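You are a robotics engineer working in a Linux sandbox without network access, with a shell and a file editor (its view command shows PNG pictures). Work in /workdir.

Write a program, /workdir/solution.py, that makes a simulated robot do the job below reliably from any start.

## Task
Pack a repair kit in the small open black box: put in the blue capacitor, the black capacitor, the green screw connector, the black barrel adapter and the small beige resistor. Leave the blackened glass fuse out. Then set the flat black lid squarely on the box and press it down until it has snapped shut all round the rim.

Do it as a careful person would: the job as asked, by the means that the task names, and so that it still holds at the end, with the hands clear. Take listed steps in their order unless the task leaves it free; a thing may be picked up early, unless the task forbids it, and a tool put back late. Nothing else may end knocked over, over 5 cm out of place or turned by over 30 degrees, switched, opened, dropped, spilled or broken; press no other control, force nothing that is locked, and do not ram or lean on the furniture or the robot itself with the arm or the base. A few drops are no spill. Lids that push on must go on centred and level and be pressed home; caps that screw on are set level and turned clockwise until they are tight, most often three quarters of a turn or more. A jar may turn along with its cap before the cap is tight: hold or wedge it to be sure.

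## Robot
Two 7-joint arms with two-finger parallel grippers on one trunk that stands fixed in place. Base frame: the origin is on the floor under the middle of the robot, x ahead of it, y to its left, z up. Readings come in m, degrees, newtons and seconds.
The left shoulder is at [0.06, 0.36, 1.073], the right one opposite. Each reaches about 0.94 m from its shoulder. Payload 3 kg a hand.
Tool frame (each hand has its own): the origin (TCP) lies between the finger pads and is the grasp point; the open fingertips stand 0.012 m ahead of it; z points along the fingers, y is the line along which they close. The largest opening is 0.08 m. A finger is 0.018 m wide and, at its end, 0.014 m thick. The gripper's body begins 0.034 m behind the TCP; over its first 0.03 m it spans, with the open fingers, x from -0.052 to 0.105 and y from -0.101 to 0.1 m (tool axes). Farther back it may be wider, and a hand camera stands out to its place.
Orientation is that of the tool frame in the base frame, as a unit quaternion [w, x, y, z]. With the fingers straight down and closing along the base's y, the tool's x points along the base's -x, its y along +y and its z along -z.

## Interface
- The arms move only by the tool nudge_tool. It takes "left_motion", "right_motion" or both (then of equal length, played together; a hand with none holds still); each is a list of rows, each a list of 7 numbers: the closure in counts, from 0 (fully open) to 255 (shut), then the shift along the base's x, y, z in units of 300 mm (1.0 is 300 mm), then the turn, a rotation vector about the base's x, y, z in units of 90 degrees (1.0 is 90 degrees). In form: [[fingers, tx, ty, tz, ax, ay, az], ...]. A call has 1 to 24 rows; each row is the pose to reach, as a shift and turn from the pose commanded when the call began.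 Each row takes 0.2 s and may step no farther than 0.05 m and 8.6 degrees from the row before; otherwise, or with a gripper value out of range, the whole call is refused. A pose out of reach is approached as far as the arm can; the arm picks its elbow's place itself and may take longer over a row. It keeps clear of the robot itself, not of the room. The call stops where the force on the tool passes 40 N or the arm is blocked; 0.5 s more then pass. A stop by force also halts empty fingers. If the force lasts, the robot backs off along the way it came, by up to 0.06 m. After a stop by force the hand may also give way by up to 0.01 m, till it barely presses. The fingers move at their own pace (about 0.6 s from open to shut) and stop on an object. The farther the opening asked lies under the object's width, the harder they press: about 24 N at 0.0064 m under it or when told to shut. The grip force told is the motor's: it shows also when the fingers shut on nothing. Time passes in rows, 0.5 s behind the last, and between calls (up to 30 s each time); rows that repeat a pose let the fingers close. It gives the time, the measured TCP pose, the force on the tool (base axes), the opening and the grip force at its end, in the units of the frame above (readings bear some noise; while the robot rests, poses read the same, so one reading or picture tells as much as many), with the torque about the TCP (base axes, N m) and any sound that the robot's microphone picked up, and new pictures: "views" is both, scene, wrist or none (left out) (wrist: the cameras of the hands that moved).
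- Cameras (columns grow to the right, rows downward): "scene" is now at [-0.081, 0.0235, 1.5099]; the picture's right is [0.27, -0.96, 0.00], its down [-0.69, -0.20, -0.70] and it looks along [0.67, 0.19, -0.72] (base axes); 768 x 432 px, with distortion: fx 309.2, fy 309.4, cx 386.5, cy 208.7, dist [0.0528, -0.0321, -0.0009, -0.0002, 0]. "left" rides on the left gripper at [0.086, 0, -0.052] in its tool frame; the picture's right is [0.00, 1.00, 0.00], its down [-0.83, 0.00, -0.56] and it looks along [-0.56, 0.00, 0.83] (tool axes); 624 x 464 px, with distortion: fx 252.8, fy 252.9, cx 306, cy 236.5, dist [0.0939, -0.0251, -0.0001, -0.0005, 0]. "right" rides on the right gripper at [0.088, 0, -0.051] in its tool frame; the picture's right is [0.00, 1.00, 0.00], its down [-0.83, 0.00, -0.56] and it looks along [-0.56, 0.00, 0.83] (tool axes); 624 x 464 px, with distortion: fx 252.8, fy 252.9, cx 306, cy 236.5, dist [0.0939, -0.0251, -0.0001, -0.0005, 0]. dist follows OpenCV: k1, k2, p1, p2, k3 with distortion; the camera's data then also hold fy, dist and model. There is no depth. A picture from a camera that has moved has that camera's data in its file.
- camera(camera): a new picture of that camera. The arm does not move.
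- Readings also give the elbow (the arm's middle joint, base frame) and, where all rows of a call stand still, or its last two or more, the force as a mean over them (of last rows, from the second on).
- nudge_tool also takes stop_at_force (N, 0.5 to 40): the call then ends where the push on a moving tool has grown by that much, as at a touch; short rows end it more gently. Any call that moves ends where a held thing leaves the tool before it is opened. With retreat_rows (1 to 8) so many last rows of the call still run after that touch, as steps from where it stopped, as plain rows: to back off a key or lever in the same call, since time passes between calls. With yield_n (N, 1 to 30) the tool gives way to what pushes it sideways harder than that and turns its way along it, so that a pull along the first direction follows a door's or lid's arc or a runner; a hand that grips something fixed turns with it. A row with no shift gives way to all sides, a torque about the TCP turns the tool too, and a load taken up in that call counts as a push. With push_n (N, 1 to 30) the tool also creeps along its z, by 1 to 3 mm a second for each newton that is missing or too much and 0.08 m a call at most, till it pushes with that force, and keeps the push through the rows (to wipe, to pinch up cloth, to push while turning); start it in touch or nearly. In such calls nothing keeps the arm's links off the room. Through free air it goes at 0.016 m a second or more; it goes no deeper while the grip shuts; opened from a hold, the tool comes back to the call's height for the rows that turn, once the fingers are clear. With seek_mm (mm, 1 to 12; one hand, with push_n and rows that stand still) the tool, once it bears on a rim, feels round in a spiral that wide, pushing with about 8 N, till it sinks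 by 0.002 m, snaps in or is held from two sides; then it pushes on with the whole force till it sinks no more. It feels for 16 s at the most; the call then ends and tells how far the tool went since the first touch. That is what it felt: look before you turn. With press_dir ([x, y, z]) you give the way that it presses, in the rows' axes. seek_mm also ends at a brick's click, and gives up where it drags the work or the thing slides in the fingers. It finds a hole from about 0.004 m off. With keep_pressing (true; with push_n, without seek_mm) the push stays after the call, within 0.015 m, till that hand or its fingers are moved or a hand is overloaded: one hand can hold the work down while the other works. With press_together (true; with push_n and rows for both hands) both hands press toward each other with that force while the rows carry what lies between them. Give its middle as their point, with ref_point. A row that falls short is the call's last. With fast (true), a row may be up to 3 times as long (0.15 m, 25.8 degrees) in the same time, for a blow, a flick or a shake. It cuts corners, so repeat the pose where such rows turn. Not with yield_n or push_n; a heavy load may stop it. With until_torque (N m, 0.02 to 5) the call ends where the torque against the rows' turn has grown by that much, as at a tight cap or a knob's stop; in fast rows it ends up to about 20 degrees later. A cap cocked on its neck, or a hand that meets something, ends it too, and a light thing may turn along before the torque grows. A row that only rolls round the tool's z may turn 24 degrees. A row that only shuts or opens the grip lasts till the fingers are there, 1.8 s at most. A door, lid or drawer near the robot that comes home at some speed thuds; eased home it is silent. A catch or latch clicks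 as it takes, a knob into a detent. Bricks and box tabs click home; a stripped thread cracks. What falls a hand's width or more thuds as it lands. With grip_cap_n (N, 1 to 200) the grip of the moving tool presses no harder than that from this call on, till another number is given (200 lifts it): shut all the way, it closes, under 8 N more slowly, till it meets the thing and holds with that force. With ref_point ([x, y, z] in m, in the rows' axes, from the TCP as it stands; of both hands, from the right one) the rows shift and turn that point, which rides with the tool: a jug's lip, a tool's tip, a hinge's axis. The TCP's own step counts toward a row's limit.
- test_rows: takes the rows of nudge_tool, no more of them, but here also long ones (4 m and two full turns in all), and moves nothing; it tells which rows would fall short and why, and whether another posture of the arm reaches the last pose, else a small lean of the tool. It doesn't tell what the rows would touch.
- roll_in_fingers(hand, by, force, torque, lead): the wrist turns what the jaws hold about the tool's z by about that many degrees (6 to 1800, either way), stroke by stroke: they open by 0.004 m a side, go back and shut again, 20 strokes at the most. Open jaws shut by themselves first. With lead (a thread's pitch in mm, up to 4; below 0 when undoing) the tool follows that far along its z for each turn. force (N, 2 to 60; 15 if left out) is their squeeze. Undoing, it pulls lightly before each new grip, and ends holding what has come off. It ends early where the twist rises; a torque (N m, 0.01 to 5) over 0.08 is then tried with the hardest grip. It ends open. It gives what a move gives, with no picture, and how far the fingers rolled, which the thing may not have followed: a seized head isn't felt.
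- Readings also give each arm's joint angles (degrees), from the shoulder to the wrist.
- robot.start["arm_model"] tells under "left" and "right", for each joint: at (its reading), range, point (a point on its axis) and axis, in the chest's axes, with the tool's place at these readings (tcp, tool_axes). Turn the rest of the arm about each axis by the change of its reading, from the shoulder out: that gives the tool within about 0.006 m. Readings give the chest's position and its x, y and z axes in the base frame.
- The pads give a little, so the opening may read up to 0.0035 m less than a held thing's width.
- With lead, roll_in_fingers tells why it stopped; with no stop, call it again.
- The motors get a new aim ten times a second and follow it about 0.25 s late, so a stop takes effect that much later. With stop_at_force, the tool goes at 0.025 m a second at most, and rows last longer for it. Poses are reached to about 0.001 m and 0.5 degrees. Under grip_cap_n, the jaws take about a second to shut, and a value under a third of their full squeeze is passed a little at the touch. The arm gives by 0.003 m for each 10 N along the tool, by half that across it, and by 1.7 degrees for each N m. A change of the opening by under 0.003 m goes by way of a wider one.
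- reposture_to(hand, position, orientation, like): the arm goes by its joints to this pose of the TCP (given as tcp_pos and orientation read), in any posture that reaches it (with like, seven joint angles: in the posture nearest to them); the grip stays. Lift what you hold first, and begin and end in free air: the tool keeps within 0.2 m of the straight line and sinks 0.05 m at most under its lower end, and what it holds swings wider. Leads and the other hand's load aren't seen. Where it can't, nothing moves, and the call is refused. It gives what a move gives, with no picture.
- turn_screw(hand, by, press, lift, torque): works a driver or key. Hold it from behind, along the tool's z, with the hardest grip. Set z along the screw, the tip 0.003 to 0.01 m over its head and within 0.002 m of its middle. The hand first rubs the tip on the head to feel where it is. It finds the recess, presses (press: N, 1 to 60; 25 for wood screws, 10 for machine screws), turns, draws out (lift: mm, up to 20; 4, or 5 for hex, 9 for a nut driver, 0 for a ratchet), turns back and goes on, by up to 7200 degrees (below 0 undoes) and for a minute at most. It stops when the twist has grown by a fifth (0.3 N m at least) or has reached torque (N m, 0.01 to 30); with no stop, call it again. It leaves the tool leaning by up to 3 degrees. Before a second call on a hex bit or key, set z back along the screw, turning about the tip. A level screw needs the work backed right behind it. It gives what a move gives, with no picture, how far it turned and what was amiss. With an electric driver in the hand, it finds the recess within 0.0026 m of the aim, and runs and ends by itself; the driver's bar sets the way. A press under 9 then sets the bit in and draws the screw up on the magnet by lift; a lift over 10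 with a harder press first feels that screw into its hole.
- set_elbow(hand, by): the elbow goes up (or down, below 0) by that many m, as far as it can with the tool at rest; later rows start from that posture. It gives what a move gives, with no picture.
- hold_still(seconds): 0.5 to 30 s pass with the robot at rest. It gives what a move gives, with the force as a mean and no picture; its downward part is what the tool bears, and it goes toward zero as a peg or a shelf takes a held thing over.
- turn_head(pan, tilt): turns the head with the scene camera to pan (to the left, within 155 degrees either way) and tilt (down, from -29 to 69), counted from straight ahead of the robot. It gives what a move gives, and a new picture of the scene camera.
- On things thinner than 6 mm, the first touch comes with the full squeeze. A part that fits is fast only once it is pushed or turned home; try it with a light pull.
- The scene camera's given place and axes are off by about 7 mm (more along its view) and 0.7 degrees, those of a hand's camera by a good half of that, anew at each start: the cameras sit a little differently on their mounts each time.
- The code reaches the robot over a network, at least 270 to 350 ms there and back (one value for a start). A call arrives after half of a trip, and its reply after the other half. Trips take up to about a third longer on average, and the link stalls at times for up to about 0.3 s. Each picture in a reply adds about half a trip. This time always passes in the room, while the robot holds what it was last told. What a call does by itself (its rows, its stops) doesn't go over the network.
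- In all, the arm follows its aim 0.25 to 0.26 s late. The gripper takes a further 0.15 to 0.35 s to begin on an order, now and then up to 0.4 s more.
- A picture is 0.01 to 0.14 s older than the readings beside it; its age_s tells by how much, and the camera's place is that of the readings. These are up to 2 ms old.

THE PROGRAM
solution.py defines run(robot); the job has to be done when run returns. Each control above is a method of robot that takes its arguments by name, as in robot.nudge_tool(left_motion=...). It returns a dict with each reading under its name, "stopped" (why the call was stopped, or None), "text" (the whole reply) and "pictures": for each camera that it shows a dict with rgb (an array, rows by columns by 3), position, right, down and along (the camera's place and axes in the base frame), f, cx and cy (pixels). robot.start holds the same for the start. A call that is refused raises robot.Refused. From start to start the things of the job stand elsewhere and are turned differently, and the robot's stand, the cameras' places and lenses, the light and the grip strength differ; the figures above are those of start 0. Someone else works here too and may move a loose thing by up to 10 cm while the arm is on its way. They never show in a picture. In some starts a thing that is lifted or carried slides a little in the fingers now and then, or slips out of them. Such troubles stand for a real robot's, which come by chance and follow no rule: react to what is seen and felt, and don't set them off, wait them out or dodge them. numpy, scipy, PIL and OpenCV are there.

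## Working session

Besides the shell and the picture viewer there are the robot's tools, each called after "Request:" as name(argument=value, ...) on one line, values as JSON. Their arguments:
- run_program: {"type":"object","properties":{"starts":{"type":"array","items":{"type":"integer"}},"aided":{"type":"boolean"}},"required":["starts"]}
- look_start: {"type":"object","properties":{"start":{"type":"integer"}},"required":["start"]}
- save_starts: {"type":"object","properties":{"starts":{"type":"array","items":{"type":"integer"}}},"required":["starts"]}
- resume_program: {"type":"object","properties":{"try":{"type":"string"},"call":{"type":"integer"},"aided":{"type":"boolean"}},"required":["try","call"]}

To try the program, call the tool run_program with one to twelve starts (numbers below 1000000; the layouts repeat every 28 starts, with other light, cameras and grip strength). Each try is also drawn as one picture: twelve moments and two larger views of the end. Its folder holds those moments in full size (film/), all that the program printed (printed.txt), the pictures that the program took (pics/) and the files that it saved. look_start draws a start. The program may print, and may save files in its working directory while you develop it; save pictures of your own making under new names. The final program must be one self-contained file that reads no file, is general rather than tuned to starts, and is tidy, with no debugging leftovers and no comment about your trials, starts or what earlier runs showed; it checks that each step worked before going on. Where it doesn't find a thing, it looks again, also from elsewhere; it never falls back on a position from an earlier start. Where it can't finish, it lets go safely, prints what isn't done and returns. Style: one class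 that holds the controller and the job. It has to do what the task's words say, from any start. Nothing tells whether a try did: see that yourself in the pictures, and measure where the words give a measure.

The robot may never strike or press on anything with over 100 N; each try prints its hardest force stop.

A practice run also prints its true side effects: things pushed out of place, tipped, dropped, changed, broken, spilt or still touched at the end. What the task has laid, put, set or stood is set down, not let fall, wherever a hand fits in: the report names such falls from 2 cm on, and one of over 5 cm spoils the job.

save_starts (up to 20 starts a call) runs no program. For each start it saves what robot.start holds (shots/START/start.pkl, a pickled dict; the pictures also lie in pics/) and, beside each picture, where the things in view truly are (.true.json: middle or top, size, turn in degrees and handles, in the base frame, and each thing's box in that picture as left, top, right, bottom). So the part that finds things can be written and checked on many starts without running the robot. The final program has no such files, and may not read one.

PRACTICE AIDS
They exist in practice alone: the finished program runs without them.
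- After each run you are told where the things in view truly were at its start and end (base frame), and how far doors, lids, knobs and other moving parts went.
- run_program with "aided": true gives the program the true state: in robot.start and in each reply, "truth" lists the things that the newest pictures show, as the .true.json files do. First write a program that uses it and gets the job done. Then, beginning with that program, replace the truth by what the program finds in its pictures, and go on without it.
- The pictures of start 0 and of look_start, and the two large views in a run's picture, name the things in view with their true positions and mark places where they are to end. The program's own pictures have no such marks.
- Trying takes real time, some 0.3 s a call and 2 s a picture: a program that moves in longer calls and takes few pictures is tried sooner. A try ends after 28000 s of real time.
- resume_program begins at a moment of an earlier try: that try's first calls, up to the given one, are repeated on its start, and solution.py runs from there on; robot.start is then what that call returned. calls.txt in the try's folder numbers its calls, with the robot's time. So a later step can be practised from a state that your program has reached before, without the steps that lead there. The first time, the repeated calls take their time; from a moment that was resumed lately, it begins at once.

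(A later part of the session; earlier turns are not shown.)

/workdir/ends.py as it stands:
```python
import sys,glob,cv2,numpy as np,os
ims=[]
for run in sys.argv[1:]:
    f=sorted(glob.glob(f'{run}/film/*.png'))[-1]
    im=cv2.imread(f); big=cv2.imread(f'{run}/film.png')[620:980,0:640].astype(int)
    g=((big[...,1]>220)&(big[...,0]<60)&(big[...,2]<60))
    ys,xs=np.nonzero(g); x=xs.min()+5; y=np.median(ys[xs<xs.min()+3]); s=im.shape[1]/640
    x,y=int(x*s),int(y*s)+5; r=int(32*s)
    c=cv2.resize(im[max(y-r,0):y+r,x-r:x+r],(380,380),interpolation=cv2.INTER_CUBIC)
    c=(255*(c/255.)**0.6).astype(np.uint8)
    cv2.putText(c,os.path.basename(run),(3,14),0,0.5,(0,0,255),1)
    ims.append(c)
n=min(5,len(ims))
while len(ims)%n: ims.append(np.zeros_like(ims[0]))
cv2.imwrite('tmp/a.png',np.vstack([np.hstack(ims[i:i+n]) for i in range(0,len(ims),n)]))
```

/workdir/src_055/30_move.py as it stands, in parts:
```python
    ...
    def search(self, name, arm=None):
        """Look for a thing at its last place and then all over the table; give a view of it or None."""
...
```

```bash
cd /workdir && sed -n 820,1172p solution.py
```

```text
                spot = np.array([end * (along / 2 - 0.023), side * (across - self.WALL) / 2, height - 0.001])
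                yield Record(pose=self.pose_of(self.placed(spot, place + [0, 0, 0, 90 * quarter]), tool),
                             opening=0.006 + slack, width=self.WALL, skew=skew, feel=0.0,
                             cost=pitch / 15 + abs(skew) / 2 + end + quarter % 2)

    def choose_grasp(self, name):
        """The easiest grasp that an arm reaches and that keeps clear of the other things."""
        palm = self.cuboid(np.linspace(-0.052, 0.105, 14), np.linspace(-0.1, 0.1, 17), [-0.034])
        grasps = list(self.part_grasps(name) if name in self.PARTS else self.slab_grasps(name))
        poses, options = np.array([grasp.pose for grasp in grasps]), []
        for arm in self.arms:
            stretch, twist = self.strain(arm, poses)
            options += [Record(**vars(grasp), arm=arm, strain=250 * max(far + 0.015, 0) + 0.3 * arm.parked
                               + 0.002 * abs(self.wound(arm, grasp.pose)[3] - arm.pose[3]))
                        for grasp, far, turned in zip(grasps, stretch, twist) if far < -0.003 and turned < 0]
        if not options:
            raise RuntimeError(f"the {name} is out of reach")
        others = {other: place for other, place in self.places.items()
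                  if self.apart(place, self.places[name]) > 0.011}

        def cost(grasp):
            hand = np.vstack([*self.fingers(grasp.opening), palm])
            swept = np.vstack([hand - back * self.UP for back in (0, 0.012, 0.024)])
            room = self.clearance(swept @ self.tool_axes(grasp.pose).T + grasp.pose[:3], others)
            misses = sum(self.apart(grasp.pose, pose) < 0.005 and abs(self.wrap(grasp.pose[3] - pose[3], 180)) < 8
                         for pose in self.missed)
            return grasp.cost + grasp.strain + 1500 * max(0.004 - room, 0) + 2 * misses

        return min(options, key=cost)

    def reach_for(self, name, grasp):
        """Bring the open fingers down round a thing that has just been seen."""
        arm, place = grasp.arm, self.places[name]
        self.travel(arm, self.over(arm, grasp.pose), grasp.opening)
        if not self.fallen and self.apart(self.glance(arm, name), place) > 0.006:
            raise RuntimeError(f"the {name} has been moved")
        self.settle(arm, self.over(arm, grasp.pose), 0.002)
        if self.lower(arm, grasp.pose, grasp.feel):
            if arm.pose[2] > grasp.pose[2] + 0.005:
                self.missed.append(grasp.pose)
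                raise RuntimeError(f"something is in the way of the {name}")
            self.move(arm, arm.pose + 0.001 * self.RISE)

    def take(self, name):
        """Grip a thing that has just been seen, and give the arm that holds it."""
        grasp, place = self.choose_grasp(name), self.places[name]
        arm = grasp.arm
        self.reach_for(name, grasp)
        self.set_opening(arm, 0)
        if not max(grasp.width - 0.0028, 0.0008) < arm.width < grasp.width + 0.002:
            self.missed.append(grasp.pose)
            raise RuntimeError(f"the fingers have not got hold of the {name}")
        tool = self.tool_axes(arm.pose)
        arm.load = Record(name=name, width=arm.width, grasp=grasp, origin=(place[:3] - arm.pose[:3]) @ tool,
                          axes=tool.T @ self.turn(grasp.skew) @ self.turn(*place[3:]))
        arm.load.origin[1] = ((place[:3] - grasp.pose[:3]) @ self.tool_axes(grasp.pose))[1]
        arm.load.home = self.fallen.home if self.fallen else self.load_place(arm)
        self.fallen = None
        return arm

    def load_place(self, arm):
        """Where the held thing is now."""
        tool = self.tool_axes(arm.pose)
        x, y, _ = tool @ arm.load.axes[:, 0]
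        return np.r_[arm.pose[:3] + tool @ arm.load.origin, np.degrees(np.arctan2(y, x))]

    def pose_for(self, arm, place):
        """The pose at which the held thing lies level at a place, whichever way round is easier."""
        def effort(pose):
            stretch, twist = self.strain(arm, pose)
            return (twist > 0) + 10 * max(stretch + 0.01, 0) + 1e-4 * abs(self.wound(arm, pose)[3] - arm.pose[3])

        tools = (self.turn(place[3] + flip) @ arm.load.axes.T for flip in (0, 180))
        return min((self.pose_of(place[:3] - tool @ arm.load.origin, tool) for tool in tools), key=effort)

    def release(self, arm, opening):
        """Let go of the load and draw the hand up."""
        arm.load = None
        self.set_opening(arm, opening)
        self.rise(arm, self.safe_height(arm, arm.pose))

    def set_down(self, arm, pose):
        """Lower the load on to the table at a pose and let go."""
        self.lower(arm, pose, 0.003)
        self.places[arm.load.name] = self.load_place(arm) * [1, 1, 0, 1] + [0, 0, self.table, 0]
        self.release(arm, arm.load.grasp.opening)

    def beyond_range(self, name, spots):
        """How much too far away spots are for a thing; the box has to be in range of both hands."""
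        ranges = [self.apart(spots, arm.shoulder) for arm in self.arms]
        return (np.max if name == "box" else np.min)(ranges, axis=0) - self.RANGES.get(name, self.REACH)

    def straighten(self, name, grasp):
        """Sweep a far part's near end round toward the arm; a grip aslant would squeeze it away."""
        arm, (inward, aside, _) = grasp.arm, self.turn(grasp.pose[3]).T
        self.reach_for(name, grasp)
        swing = (self.SHAPES[name].ends / 2 + 0.008) * np.sin(np.radians(grasp.skew))
        to_touch = 0.0055 * np.sign(swing) * aside
        for shift in (to_touch, to_touch + swing * aside + abs(swing) / 2 * inward):
            self.move(arm, grasp.pose + np.r_[shift, 0, 0, 0], 0.002, touch=4)
        self.move(arm, self.over(arm, arm.pose), 0.012)

    def draw_in(self, name):
        """Move a thing to a free spot within range."""
        place = self.places[name]
        shifts = self.cuboid(np.arange(-0.33, 0.03, 0.008), np.arange(-0.3, 0.3, 0.008), [0])
        front = min(other[0] for other in self.places.values()) - 0.03
        shifts = shifts[(self.beyond_range(name, place[:3] + shifts) < -0.01) & (place[0] + shifts[:, 0] > front)]
        if not len(shifts):
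            raise RuntimeError(f"there is no room to bring the {name} within reach")
        bulk = self.placed(self.bulk(name), place)
        room = self.clearance(bulk + shifts[:, None], self.places, name)
        shift = shifts[np.argmax(np.minimum(room, 0.035) - 0.12 * np.linalg.norm(shifts, axis=1))]
        swept = np.vstack([bulk + share * shift for share in np.linspace(0, 1, 20)])
        lift = 0.005 if self.clearance(swept, self.places, name) > 0.004 else 0.025
        arm = self.take(name)
        goal = arm.pose + np.r_[shift, 0, 0, 0]
        self.rise(arm, goal[2] + lift)
        self.move(arm, goal + lift * self.RISE, 0.012)
        self.set_down(arm, goal)

    def bring_near(self, name):
        """See a thing from close above, after drawing it in if it is too far to work on."""
        arm = None
        for _ in range(4):
            view = self.find(name, arm)
            if name in self.MARKS:
                self.orient(name, view)
            if self.beyond_range(name, self.places[name]) < 0:
                return
            grasp = self.choose_grasp(name)
            if name in self.PARTS and abs(grasp.skew) > 20:
                self.straighten(name, grasp)
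            else:
                self.draw_in(name)
            arm = grasp.arm
        raise RuntimeError(f"the {name} is still too far away")

    def put_back(self, arm):
        """Set the load down where it came from; the box, open or shut, stays where it is."""
        if arm.load.name == "box" or self.snapped:
            pose = np.r_[arm.pose[:2], min(arm.load.grasp.pose[2], arm.pose[2] - 0.001), arm.pose[3:]]
        else:
            pose = self.pose_for(arm, arm.load.home)
            self.travel(arm, pose)
        self.set_down(arm, pose)

    def recover(self):
        """After a failed step: put back what is held, and free the hand."""
        self.box_ready = False
        arm = min(self.arms, key=lambda arm: arm.parked)
        if arm.load:
            self.put_back(arm)
        else:
            self.release(arm, arm.width + 0.006 * (arm.closure == 255))
        self.troubled = False

    # ------------------------------------------------------------------ packing

    def in_box(self, place):
        """A place in the box's frame, on its floor."""
        box = self.places["box"]
        return np.r_[((place[:3] - box[:3]) @ self.turn(box[3]))[:2], self.FLOOR, place[3] - box[3]]

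    def note_fall(self, arm):
        """Note where a thing that has slipped out has come down, and whether that may be in the box."""
        name, place = arm.load.name, self.load_place(arm)
        distance = self.clearance(place[None, :3], {"box": self.places["box"] + [0, 0, 0.02, 0]})
        if name == "lid" and distance < 0.09:
            self.fallen = arm.load
        if name in self.PARTS and distance < 0.04:
            self.contents[name] = self.in_box(place)
            self.dropped.append(name)
        place[2], arm.load = self.table, None
        self.places[name] = place

    def choose_slot(self, arm, opening, failed):
        """The best place of the hand, in the box's frame, for setting the held part down.

        Once a spot has proved to be blocked, one nearer to an end of the box is preferred.
        """
        name, box = arm.load.name, self.places["box"]
        length, width, height = self.SHAPES["box"].size
        cavity = np.array([length, width]) / 2 - self.WALL
        spots = self.cuboid(np.arange(-0.036, 0.0361, 0.0015), np.arange(-0.024, 0.0241, 0.0015), [0])
        suited, options = np.array(self.PARTS[name]), []
        if failed:
            suited[0] = np.copysign(cavity[0], suited[0])
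        for yaw in range(0, 360, 90):
            tool = self.tool_axes(np.array([0, 0, 0, yaw, 0, 0]))
            body, bulk = (self.carried(arm, points) @ tool.T for points in (self.body(name), self.bulk(name)))
            fingers = np.vstack(self.fingers(opening)) @ tool.T
            slots = spots + (self.FLOOR - min(body[:, 2].min(), fingers[:, 2].min())) * self.UP
            fingers = fingers[fingers[:, 2] + slots[0, 2] < height + 0.001]
            to_walls = (cavity - np.abs(np.vstack([bulk, fingers]) + slots[:, None])[..., :2]).min((1, 2))
            to_parts = self.clearance(np.vstack([body, fingers]) + slots[:, None], self.contents)
            poses = np.c_[self.placed(slots, box), np.tile([box[3] + yaw, 0, 0], (len(slots), 1))]
            stretch, twist = self.strain(arm, poses)
            x, y, _ = tool @ arm.load.axes[:, 0]
            askew = abs(self.wrap(np.degrees(np.arctan2(y, x)) - suited[2], 180)) / 90
            costs = (6000 * np.maximum(0.0025 * max(len(failed), 1) - to_walls, 0)
                     + 1500 * np.maximum(0.002 - to_parts, 0) + 2 * askew
                     + 300 * self.apart(slots + body.mean(0), suited)
                     + 0.002 * abs(self.wound(arm, poses[0])[3] - arm.pose[3])
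                     + 1000 * ((stretch > -0.003) | (twist > 0)))
            for slot in failed:
                costs += 3000 * np.maximum(0.005 * len(failed) - self.apart(slots, slot), 0)
            options.append((costs.min(), np.r_[slots[costs.argmin()], yaw]))
        return min(options, key=lambda option: option[0])[1]

    def slot_pose(self, slot):
        """The pose of the hand at a place in the box's frame."""
        box = self.places["box"]
        return np.r_[self.placed(slot[:3], box), box[3] + slot[3], 0, 0]

    def pack(self, name):
        """Pick a part up and set it down in the box, as deep as the fingers get in."""
        self.look_over_box()
        if name in self.contents:
            return
        self.bring_near(name)
        arm = self.take(name)
        opening, failed = arm.load.grasp.width + 0.004, []
        highest = min(self.SHAPES["box"].size[2] - self.FLOOR - self.SHAPES[name].size[2], 0.017)
        for _ in range(4):
            slot = self.choose_slot(arm, opening, failed)
            box = self.places["box"]
            self.travel(arm, self.slot_pose(slot))
            seen = self.glance(arm, "box")
            if self.apart(seen, box) > 0.006:
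                if self.beyond_range("box", seen) > 0:
                    raise RuntimeError("the box has been moved out of reach")
                continue
            if failed:
                self.places["box"] = seen
            pose = self.slot_pose(slot)
            self.settle(arm, self.over(arm, pose), 0.001)
            self.lower(arm, pose, 0.001)
            in_the_way = abs(slot[0]) < 0.012 and not failed  # a heap in the middle would bar the fingers
            if arm.pose[2] - pose[2] < (0.006 if in_the_way else highest):
                self.contents[name] = self.in_box(self.load_place(arm))
                del self.places[name]
                self.release(arm, opening)
                return
            failed.append(slot)
        raise RuntimeError(f"the {name} finds no free spot in the box")

    def look_over_box(self):
        """Have the box within reach, and check on packed parts that may lie on the table after all."""
        if self.box_ready:
            return
        self.bring_near("box")
        for name in self.contents.keys() & self.places.keys():
            if self.search(name) if name in self.dropped else self.inspect(name):
                del self.contents[name]
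                continue
            del self.places[name]
            if name in self.dropped:
                print(f"The {name} is nowhere on the table, so it is taken to have fallen into the box.")
        self.dropped.clear()
        self.box_ready = True

    # ------------------------------------------------------------------ closing

    def measure_lid(self, arm):
        """See how the lid sits in the fingers, against the bare table where it lay."""
        self.travel(arm, self.pose_for(arm, arm.load.home))
        view = self.make_view(arm, self.picture(arm))
        corners = self.carried(arm, self.body("lid")) @ view.tool.T + view.tcp
        knob = view.tcp + view.tool @ [0, 0, self.TIP]
        turn, shift, hits = self.align(view, [corners], knob, [0.003, 0.003, 0.0002, 0.004, 0.004, 0.04],
                                       (24, 12, 6, 3, 2))
        if hits.mean() < 0.6:
            raise RuntimeError("the lid does not sit squarely in the fingers")
        origin = (view.tcp + view.tool @ arm.load.origin - knob) @ turn.T + knob + shift
        arm.load.origin = (origin - view.tcp) @ view.tool
        arm.load.axes = view.tool.T @ turn @ view.tool @ arm.load.axes

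    def retrieve_lid(self):
        """Take a lid that has fallen on the box or by it, and lay it where it was."""
        middle = (self.places["box"] + self.places["lid"][:4]) / 2
        arm = self.viewer(middle)
        self.go_look(arm, *middle[:2], 0.22)
        view = self.look(arm)
        self.places["lid"] = self.fit_fallen_lid(view)
        self.orient("lid", view)
        self.put_back(self.take("lid"))

    def press_lid_on(self, arm, offset):
        """Lay the held lid level on the rim, at a small offset from where it seems centred, and press."""
        self.measure_lid(arm)
        box, rim = self.places["box"], np.r_[offset, self.SHAPES["box"].size[2], 0]
        seat = self.pose_for(arm, box + rim)
        self.travel(arm, seat + np.r_[0.06 * self.turn(seat[3])[:, 0], 0, 0, 0])
        self.places["box"] = self.glance(arm, "box")
        if self.apart(self.places["box"], box) > 0.006:
            raise RuntimeError("the box has been moved")
        seat = self.pose_for(arm, self.places["box"] + rim)
        self.travel(arm, seat)
        self.move(arm, seat + 0.006 * self.RISE)
        self.settle(arm, seat + 0.006 * self.RISE, 0.0006)
        if not self.move(arm, seat - 0.004 * self.RISE, 0.0006, touch=3) or arm.pose[2] > seat[2] + 0.006:
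            raise RuntimeError("the lid does not come down on the rim")
        self.move(arm, arm.pose - 0.028 * self.RISE, 0.0012, touch=24)

    def put_lid_on(self):
        """Set the lid on the box and press it home by its knob."""
        if self.fallen and not self.snapped:
            self.retrieve_lid()
        if self.snapped:
            return
        self.look_over_box()
        self.bring_near("lid")
        arm = self.take("lid")
        for offset in ((0, 0), (0.0015, 0), (-0.0015, 0), (0, 0.0015), (0, -0.0015)):
            self.press_lid_on(arm, offset)
            if self.snapped:
                self.places["lid"] = self.load_place(arm)
                self.release(arm, arm.load.grasp.opening)
                return
        raise RuntimeError("the lid does not snap")

    def press_rim(self):
        """Press on the lid's corners away from the knob, and feel that they are down."""
        arm = min(self.arms, key=lambda arm: arm.parked)
        lid = np.r_[self.places["box"][:3], self.places["lid"][3]]
        top = self.SHAPES["box"].size[2] + self.SHAPES["lid"].size[2]
        yaw = lid[3] + 90 * round((arm.pose[3] - lid[3]) / 90)
        for side in (-1, 1):
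            pose = np.r_[self.placed(np.array([0.032, 0.016 * side, top + self.TIP]), lid), yaw, 0, 0]
            self.travel(arm, pose, 0.001)
            self.move(arm, pose + 0.003 * self.RISE)
            touched = self.move(arm, pose - 0.02 * self.RISE, 0.001, touch=16)
            if not touched or arm.pose[2] > pose[2] + 0.002:
                raise RuntimeError("the lid is not down all round")

    # ------------------------------------------------------------------ the job

    def persist(self, step, *arguments):
        """Try a step until it works; tell whether it did."""
        for _ in range(self.ATTEMPTS):
            try:
                if self.troubled:
                    self.recover()
                step(*arguments)
                return True
            except RuntimeError as trouble:
                print(f"Setback: {trouble}.")
                self.troubled = True
        return False

    def fill_box(self):
        """Pack all the parts; tell whether they are in."""
```

Request:
run_program(starts=[364388,270857,961929,164185,456415,583441,293329,510379,786143,773410,967115,203861])

```text
start 364388: the program ran to its end; ended at 310 s after 147 calls; force stops 0; side effects: none; picture: runs/058_start364388/film.png
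truly, at the start (base frame, m): capacitor middle [0.75, 0.187, 0.748], turned 0.0 degrees; project box middle [0.615, -0.053, 0.756], turned -145.0 degrees; capacitor middle [0.84, 0.188, 0.748], turned 0.0 degrees; screw connector middle [0.594, 0.267, 0.745], turned -63.0 degrees; barrel adapter middle [0.71, -0.038, 0.746], turned 0.0 degrees; small resistor middle [0.95, 0.249, 0.744], turned 130.0 degrees; project box lid middle [0.8, -0.12, 0.744], turned 0.0 degrees; blackened fuse middle [0.93, -0.03, 0.743], turned 0.0 degrees
truly, at the end (base frame, m): capacitor middle [0.606, -0.041, 0.752], turned 124.0 degrees; project box middle [0.618, -0.054, 0.756], turned -147.0 degrees; capacitor middle [0.625, -0.068, 0.752], turned 122.0 degrees; screw connector middle [0.589, -0.073, 0.749], turned -146.0 degrees; barrel adapter middle [0.64, -0.038, 0.751], turned -67.0 degrees; small resistor middle [0.594, -0.068, 0.759], turned -146.0 degrees; project box lid middle [0.618, -0.054, 0.778], turned 33.0 degrees; microfibre cloth middle [0.811, 0.521, 0.743]
The kit is packed and the lid is shut.

start 270857: the program ran to its end; ended at 303 s after 145 calls; force stops 0; side effects: none; picture: runs/058_start270857/film.png
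truly, at the start (base frame, m): capacitor middle [0.7, 0.087, 0.748], turned 0.0 degrees; project box middle [0.749, 0.005, 0.756], turned -157.0 degrees; capacitor middle [0.79, 0.088, 0.748], turned 0.0 degrees; screw connector middle [0.872, 0.109, 0.745], turned 36.0 degrees; barrel adapter middle [0.66, -0.138, 0.746], turned 0.0 degrees; small resistor middle [0.594, 0.217, 0.744], turned 57.0 degrees; project box lid middle [0.75, -0.22, 0.744], turned 0.0 degrees; blackened fuse middle [0.88, -0.13, 0.743], turned 0.0 degrees; microfibre cloth middle [0.761, 0.421, 0.743]
truly, at the end (base frame, m): capacitor middle [0.708, 0.008, 0.752], turned 110.0 degrees; project box middle [0.716, -0.007, 0.756], turned -160.0 degrees; capacitor middle [0.72, -0.026, 0.752], turned 110.0 degrees; screw connector middle [0.716, -0.01, 0.749], turned 109.0 degrees; barrel adapter middle [0.742, 0.002, 0.751], turned -75.0 degrees; small resistor middle [0.692, -0.013, 0.748], turned 16.0 degrees; microfibre cloth middle [0.761, 0.421, 0.743]
The kit is packed and the lid is shut.

start 961929: the program ran to its end; ended at 296 s after 137 calls; force stops 0; side effects: none; picture: runs/058_start961929/film.png
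truly, at the start (base frame, m): capacitor middle [0.75, 0.187, 0.748], turned 0.0 degrees; project box middle [0.603, -0.005, 0.756], turned 171.0 degrees; capacitor middle [0.84, 0.188, 0.748], turned 0.0 degrees; screw connector middle [0.658, -0.101, 0.745], turned 177.0 degrees; barrel adapter middle [0.71, -0.038, 0.746], turned 0.0 degrees; small resistor middle [0.668, 0.186, 0.744], turned 163.0 degrees; project box lid middle [0.8, -0.12, 0.744], turned 0.0 degrees
truly, at the end (base frame, m): capacitor middle [0.603, -0.022, 0.752], turned 83.0 degrees; project box middle [0.602, -0.006, 0.756], turned 173.0 degrees; capacitor middle [0.607, 0.013, 0.752], turned 83.0 degrees; screw connector middle [0.603, -0.005, 0.749], turned 83.0 degrees; barrel adapter middle [0.576, 0.0, 0.751], turned 84.0 degrees; small resistor middle [0.628, -0.009, 0.748], turned 174.0 degrees; microfibre cloth middle [0.811, 0.521, 0.743]; project box lid middle [0.602, -0.006, 0.778], turned -7.0 degrees
The kit is packed and the lid is shut.

start 164185: the program ran to its end; ended at 299 s after 143 calls; force stops 0; side effects: none; picture: runs/058_start164185/film.png
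truly, at the start (base frame, m): capacitor middle [0.7, 0.187, 0.748], turned 0.0 degrees; project box middle [0.758, 0.1, 0.756], turned -56.0 degrees; capacitor middle [0.79, 0.188, 0.748], turned 0.0 degrees; screw connector middle [0.755, -0.045, 0.745], turned -76.0 degrees; barrel adapter middle [0.66, -0.038, 0.746], turned 0.0 degrees; small resistor middle [0.557, 0.304, 0.744], turned -131.0 degrees; project box lid middle [0.75, -0.12, 0.744], turned 0.0 degrees; microfibre cloth middle [0.761, 0.521, 0.743]
truly, at the end (base frame, m): capacitor middle [0.642, 0.076, 0.752], turned 35.0 degrees; project box middle [0.659, 0.087, 0.756], turned -56.0 degrees; capacitor middle [0.679, 0.097, 0.752], turned 33.0 degrees; screw connector middle [0.657, 0.088, 0.749], turned -146.0 degrees; barrel adapter middle [0.647, 0.107, 0.754], turned 40.0 degrees; small resistor middle [0.672, 0.067, 0.748], turned -56.0 degrees; microfibre cloth middle [0.761, 0.521, 0.743]; project box lid middle [0.659, 0.087, 0.778], turned -57.0 degrees
The kit is packed and the lid is shut.

start 456415: the program ran to its end; ended at 297 s after 138 calls; force stops 0; side effects: none; picture: runs/058_start456415/film.png
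truly, at the start (base frame, m): capacitor middle [0.7, 0.137, 0.748], turned 0.0 degrees; project box middle [0.753, 0.057, 0.756], turned 95.0 degrees; capacitor middle [0.79, 0.138, 0.748], turned 0.0 degrees; screw connector middle [0.6, 0.264, 0.745], turned 119.0 degrees; barrel adapter middle [0.66, -0.088, 0.746], turned 0.0 degrees; small resistor middle [0.541, 0.35, 0.744], turned -66.0 degrees; project box lid middle [0.75, -0.17, 0.744], turned 0.0 degrees; blackened fuse middle [0.88, -0.08, 0.743], turned 0.0 degrees
truly, at the end (base frame, m): capacitor middle [0.68, 0.034, 0.752], turned 3.0 degrees; project box middle [0.701, 0.037, 0.756], turned 93.0 degrees; capacitor middle [0.723, 0.037, 0.752], turned 3.0 degrees; screw connector middle [0.7, 0.037, 0.749], turned 3.0 degrees; barrel adapter middle [0.704, 0.063, 0.751], turned 3.0 degrees; small resistor middle [0.701, 0.012, 0.748], turned -87.0 degrees; microfibre cloth middle [0.761, 0.471, 0.743]; project box lid middle [0.701, 0.037, 0.778], turned 94.0 degrees
The kit is packed and the lid is shut.

start 583441: the program ran to its end; ended at 339 s after 165 calls; force stops 0; side effects: none; picture: runs/058_start583441/film.png
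truly, at the start (base frame, m): capacitor middle [0.7, 0.187, 0.748], turned 0.0 degrees; project box middle [0.676, 0.267, 0.756], turned 170.0 degrees; capacitor middle [0.79, 0.188, 0.748], turned 0.0 degrees; screw connector middle [0.531, 0.088, 0.745], turned 79.0 degrees; barrel adapter middle [0.66, -0.038, 0.746], turned 0.0 degrees; small resistor middle [0.866, 0.203, 0.744], turned 119.0 degrees; project box lid middle [0.75, -0.12, 0.744], turned 0.0 degrees; microfibre cloth middle [0.761, 0.521, 0.743]
truly, at the end (base frame, m): capacitor middle [0.64, 0.098, 0.752], turned 81.0 degrees; project box middle [0.642, 0.114, 0.756], turned 170.0 degrees; capacitor middle [0.646, 0.135, 0.752], turned 81.0 degrees; screw connector middle [0.64, 0.115, 0.749], turned 82.0 degrees; barrel adapter middle [0.616, 0.12, 0.751], turned 80.0 degrees; small resistor middle [0.662, 0.112, 0.748], turned 171.0 degrees; project box lid middle [0.642, 0.114, 0.778], turned -10.0 degrees; microfibre cloth middle [0.761, 0.521, 0.743]
Setback: the lid does not sit squarely in the fingers.
The kit is packed and the lid is shut.

start 293329: the program ran to its end; ended at 301 s after 149 calls; force stops 0; side effects: none; picture: runs/058_start293329/film.png
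truly, at the start (base frame, m): capacitor middle [0.7, 0.137, 0.748], turned 0.0 degrees; project box middle [0.867, 0.095, 0.756], turned -82.0 degrees; capacitor middle [0.79, 0.138, 0.748], turned 0.0 degrees; screw connector middle [0.549, 0.25, 0.745], turned 162.0 degrees; barrel adapter middle [0.66, -0.088, 0.746], turned 0.0 degrees; small resistor middle [0.629, 0.113, 0.744], turned 150.0 degrees; project box lid middle [0.75, -0.17, 0.744], turned 0.0 degrees; blackened fuse middle [0.88, -0.08, 0.743], turned 0.0 degrees
truly, at the end (base frame, m): capacitor middle [0.689, 0.027, 0.752], turned 6.0 degrees; project box middle [0.707, 0.032, 0.756], turned -84.0 degrees; capacitor middle [0.727, 0.03, 0.752], turned 7.0 degrees; screw connector middle [0.706, 0.03, 0.749], turned -175.0 degrees; barrel adapter middle [0.707, 0.058, 0.751], turned 6.0 degrees; small resistor middle [0.711, 0.004, 0.748], turned -84.0 degrees; microfibre cloth middle [0.761, 0.471, 0.743]
Setback: the box is no longer where it was.
The kit is packed and the lid is shut.

start 510379: the program ran to its end; ended at 326 s after 156 calls; force stops 0; side effects: none; picture: runs/058_start510379/film.png
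truly, at the start (base frame, m): capacitor middle [0.75, 0.187, 0.748], turned 0.0 degrees; project box middle [0.717, 0.043, 0.756], turned 179.0 degrees; capacitor middle [0.84, 0.188, 0.748], turned 0.0 degrees; screw connector middle [0.682, 0.301, 0.745], turned -105.0 degrees; barrel adapter middle [0.71, -0.038, 0.746], turned 0.0 degrees; small resistor middle [0.768, 0.226, 0.744], turned 178.0 degrees; project box lid middle [0.8, -0.12, 0.744], turned 0.0 degrees
truly, at the end (base frame, m): capacitor middle [0.681, 0.083, 0.752], turned 88.0 degrees; project box middle [0.684, 0.065, 0.756], turned 178.0 degrees; capacitor middle [0.681, 0.043, 0.752], turned 88.0 degrees; screw connector middle [0.683, 0.066, 0.749], turned -92.0 degrees; barrel adapter middle [0.711, 0.065, 0.751], turned -92.0 degrees; small resistor middle [0.657, 0.066, 0.748], turned 179.0 degrees; microfibre cloth middle [0.811, 0.521, 0.743]; project box lid middle [0.684, 0.065, 0.778], turned -2.0 degrees
Setback: the lid has slipped out.
The kit is packed and the lid is shut.

start 786143: the program ran to its end; ended at 289 s after 137 calls; force stops 0; side effects: none; picture: runs/058_start786143/film.png
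truly, at the start (base frame, m): capacitor middle [0.7, 0.137, 0.748], turned 0.0 degrees; project box middle [0.753, 0.057, 0.756], turned 95.0 degrees; capacitor middle [0.79, 0.138, 0.748], turned 0.0 degrees; screw connector middle [0.6, 0.264, 0.745], turned 119.0 degrees; barrel adapter middle [0.66, -0.088, 0.746], turned 0.0 degrees; small resistor middle [0.541, 0.35, 0.744], turned -66.0 degrees; microfibre cloth middle [0.761, 0.471, 0.743]; project box lid middle [0.75, -0.17, 0.744], turned 0.0 degrees; blackened fuse middle [0.88, -0.08, 0.743], turned 0.0 degrees
truly, at the end (base frame, m): capacitor middle [0.685, 0.03, 0.752], turned 4.0 degrees; project box middle [0.701, 0.037, 0.756], turned 94.0 degrees; capacitor middle [0.724, 0.034, 0.752], turned 4.0 degrees; screw connector middle [0.703, 0.034, 0.749], turned -176.0 degrees; barrel adapter middle [0.704, 0.062, 0.751], turned 4.0 degrees; small resistor middle [0.705, 0.01, 0.748], turned -86.0 degrees; microfibre cloth middle [0.761, 0.471, 0.743]; project box lid middle [0.701, 0.037, 0.778], turned 94.0 degrees
The kit is packed and the lid is shut.

start 773410: the program ran to its end; ended at 389 s after 186 calls; force stops 0; side effects: none; picture: runs/058_start773410/film.png
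truly, at the start (base frame, m): capacitor middle [0.7, 0.137, 0.748], turned 0.0 degrees; project box middle [0.918, 0.072, 0.756], turned -22.0 degrees; capacitor middle [0.79, 0.138, 0.748], turned 0.0 degrees; screw connector middle [0.61, -0.073, 0.745], turned -88.0 degrees; barrel adapter middle [0.66, -0.088, 0.746], turned 0.0 degrees; small resistor middle [0.823, 0.198, 0.744], turned -21.0 degrees; project box lid middle [0.75, -0.17, 0.744], turned 0.0 degrees; microfibre cloth middle [0.761, 0.471, 0.743]
truly, at the end (base frame, m): capacitor middle [0.668, 0.025, 0.752], turned 68.0 degrees; project box middle [0.674, 0.045, 0.756], turned -23.0 degrees; capacitor middle [0.685, 0.063, 0.752], turned 68.0 degrees; screw connector middle [0.675, 0.044, 0.749], turned -113.0 degrees; barrel adapter middle [0.652, 0.054, 0.751], turned 68.0 degrees; small resistor middle [0.699, 0.034, 0.748], turned -23.0 degrees; microfibre cloth middle [0.761, 0.471, 0.743]; project box lid middle [0.674, 0.045, 0.778], turned -24.0 degrees
Setback: the box is no longer where it was.
Setback: the box is no longer where it was.
The kit is packed and the lid is shut.

start 967115: the program ran to its end; ended at 286 s after 141 calls; force stops 0; side effects: none; picture: runs/058_start967115/film.png
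truly, at the start (base frame, m): capacitor middle [0.75, 0.187, 0.748], turned 0.0 degrees; project box middle [0.717, 0.043, 0.756], turned 179.0 degrees; capacitor middle [0.84, 0.188, 0.748], turned 0.0 degrees; screw connector middle [0.682, 0.301, 0.745], turned -105.0 degrees; barrel adapter middle [0.71, -0.038, 0.746], turned 0.0 degrees; small resistor middle [0.768, 0.226, 0.744], turned 178.0 degrees; microfibre cloth middle [0.811, 0.521, 0.743]
truly, at the end (base frame, m): capacitor middle [0.684, 0.084, 0.752], turned 93.0 degrees; project box middle [0.687, 0.063, 0.756], turned -179.0 degrees; capacitor middle [0.687, 0.046, 0.752], turned 92.0 degrees; screw connector middle [0.687, 0.062, 0.749], turned -88.0 degrees; barrel adapter middle [0.713, 0.065, 0.751], turned -88.0 degrees; small resistor middle [0.659, 0.061, 0.748], turned 180.0 degrees; microfibre cloth middle [0.811, 0.521, 0.743]; project box lid middle [0.687, 0.063, 0.778], turned 0.0 degrees
The kit is packed and the lid is shut.

start 203861: the program ran to its end; ended at 302 s after 139 calls; force stops 0; side effects: none; picture: runs/058_start203861/film.png
truly, at the start (base frame, m): capacitor middle [0.7, 0.187, 0.748], turned 0.0 degrees; project box middle [0.758, 0.1, 0.756], turned -56.0 degrees; capacitor middle [0.79, 0.188, 0.748], turned 0.0 degrees; screw connector middle [0.755, -0.045, 0.745], turned -76.0 degrees; barrel adapter middle [0.66, -0.038, 0.746], turned 0.0 degrees; small resistor middle [0.557, 0.304, 0.744], turned -131.0 degrees; project box lid middle [0.75, -0.12, 0.744], turned 0.0 degrees; microfibre cloth middle [0.761, 0.521, 0.743]; blackened fuse middle [0.88, -0.03, 0.743], turned 0.0 degrees
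truly, at the end (base frame, m): capacitor middle [0.637, 0.078, 0.752], turned 34.0 degrees; project box middle [0.654, 0.092, 0.756], turned -56.0 degrees; capacitor middle [0.67, 0.1, 0.752], turned 34.0 degrees; screw connector middle [0.652, 0.091, 0.749], turned -147.0 degrees; barrel adapter middle [0.637, 0.111, 0.751], turned 34.0 degrees; small resistor middle [0.667, 0.071, 0.748], turned -57.0 degrees; microfibre cloth middle [0.761, 0.521, 0.743]; project box lid middle [0.654, 0.092, 0.778], turned -57.0 degrees
The kit is packed and the lid is shut.
```

```bash
cd /workdir && cp solution.py tmp/sol_058.py && python3 ends.py runs/058_start*
```

```text
(no output)
```

View /workdir/tmp/a.png

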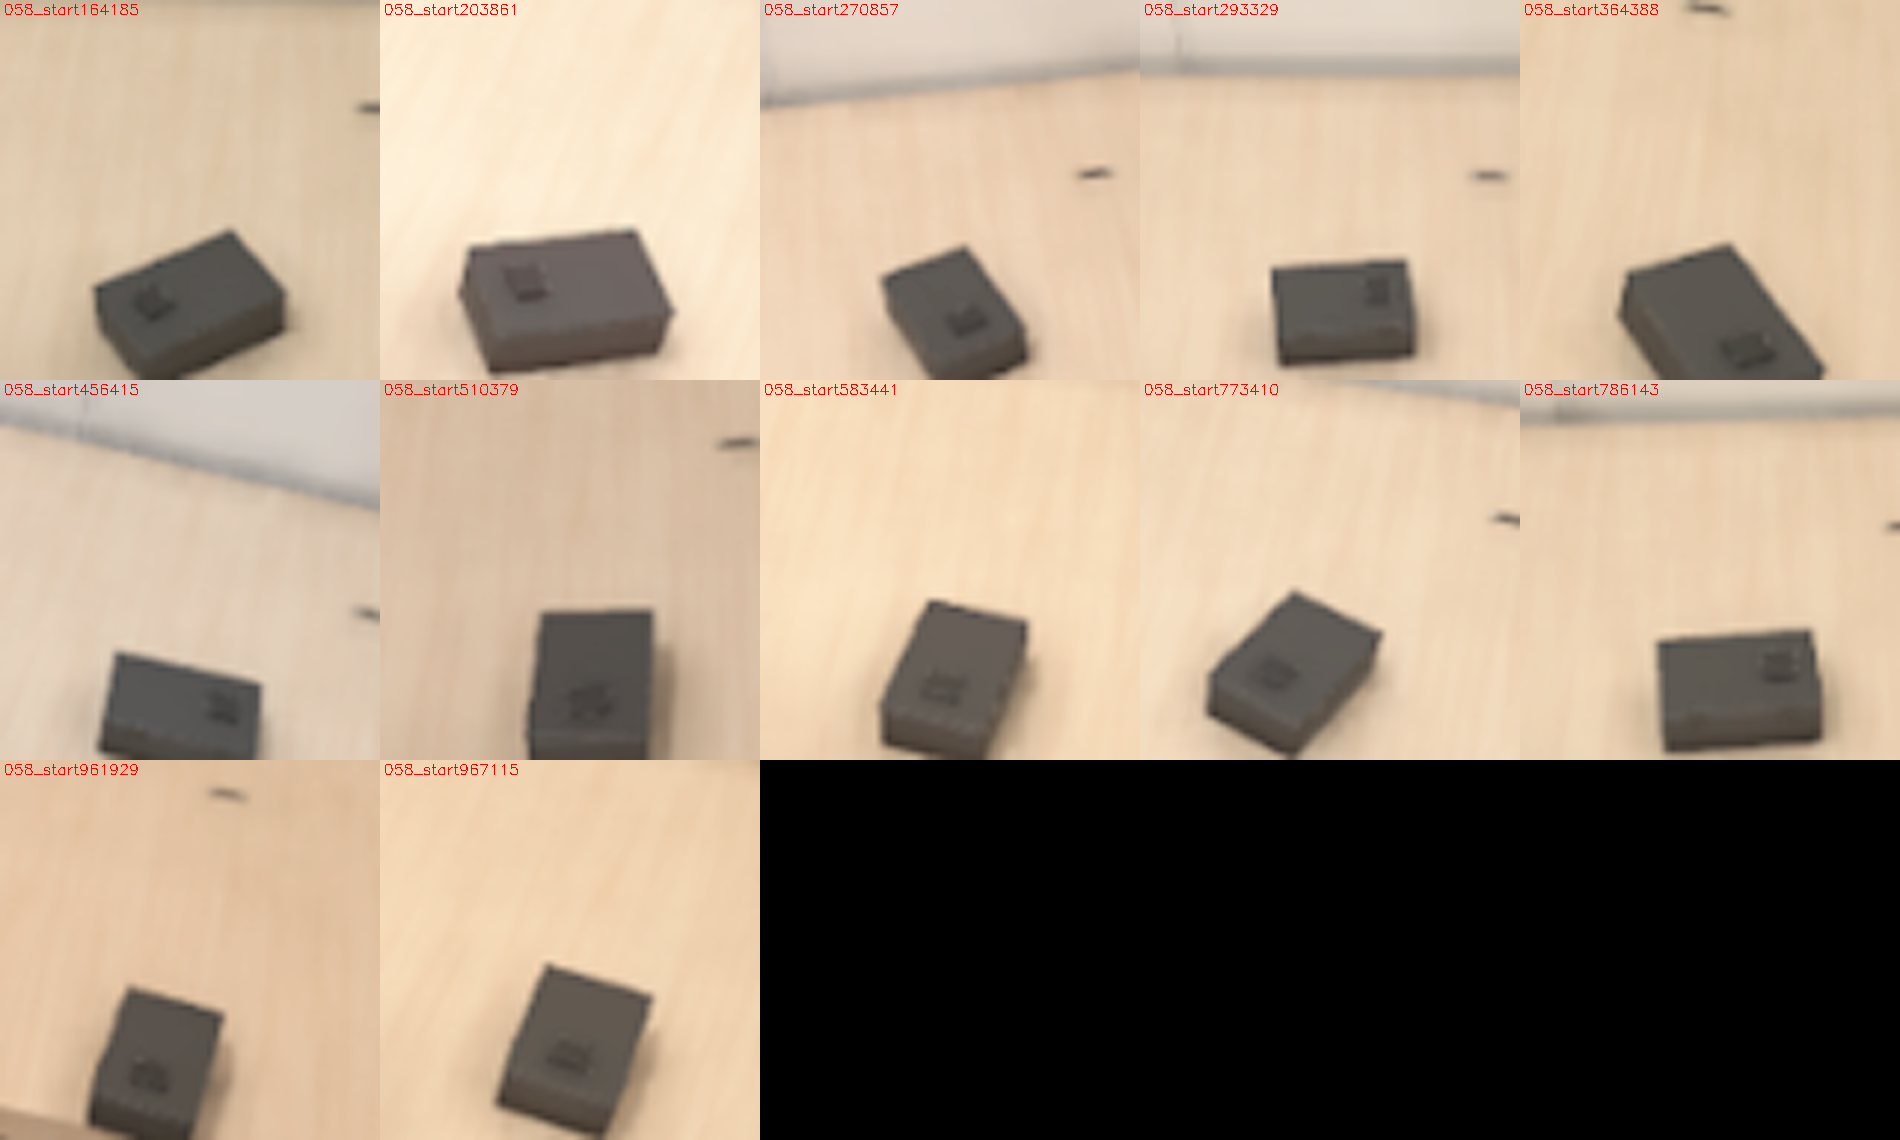

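```bash
cd /workdir && python3 - <<'E'
import glob,re,random,collections
done=[int(re.search(r'start(\d+)',p).group(1)) for p in glob.glob('runs/05[678]_start*')]
allr={int(re.search(r'start(\d+)',p).group(1)) for p in glob.glob('runs/*_start*')}|{int(p.split('/')[1]) for p in glob.glob('shots/*') if p.split('/')[1].isdigit()}
c=collections.Counter(d%28 for d in done); print(sorted(c.items()))
miss=[k for k in range(28) if k not in c]; once=[k for k in range(28) if c[k]==1]
print(miss,once)
random.seed(77)
def pick(k):
    while True:
        n=random.randrange(2000,35000)*28+k
        if n not in allr and n<1e6: allr.add(n); return n
L=[pick(k) for k in (miss+once+miss)]
print(L[:12]);print(L[12:24]);print(L[24:])
E
```

```text
[(0, 2), (1, 3), (3, 1), (4, 1), (5, 2), (6, 1), (10, 3), (11, 2), (13, 1), (14, 1), (15, 3), (16, 3), (17, 2), (19, 1), (20, 2), (21, 3), (22, 1), (23, 2), (24, 1), (26, 1)]
[2, 7, 8, 9, 12, 18, 25, 27] [3, 4, 6, 13, 14, 19, 22, 24, 26]
[519738, 654031, 418076, 497289, 410380, 267138, 592421, 929907, 492383, 322928, 974630, 60465]
[569702, 108043, 968290, 372872, 406922, 768994, 391559, 664280, 645913, 271248, 215982, 533761]
[917839]
```

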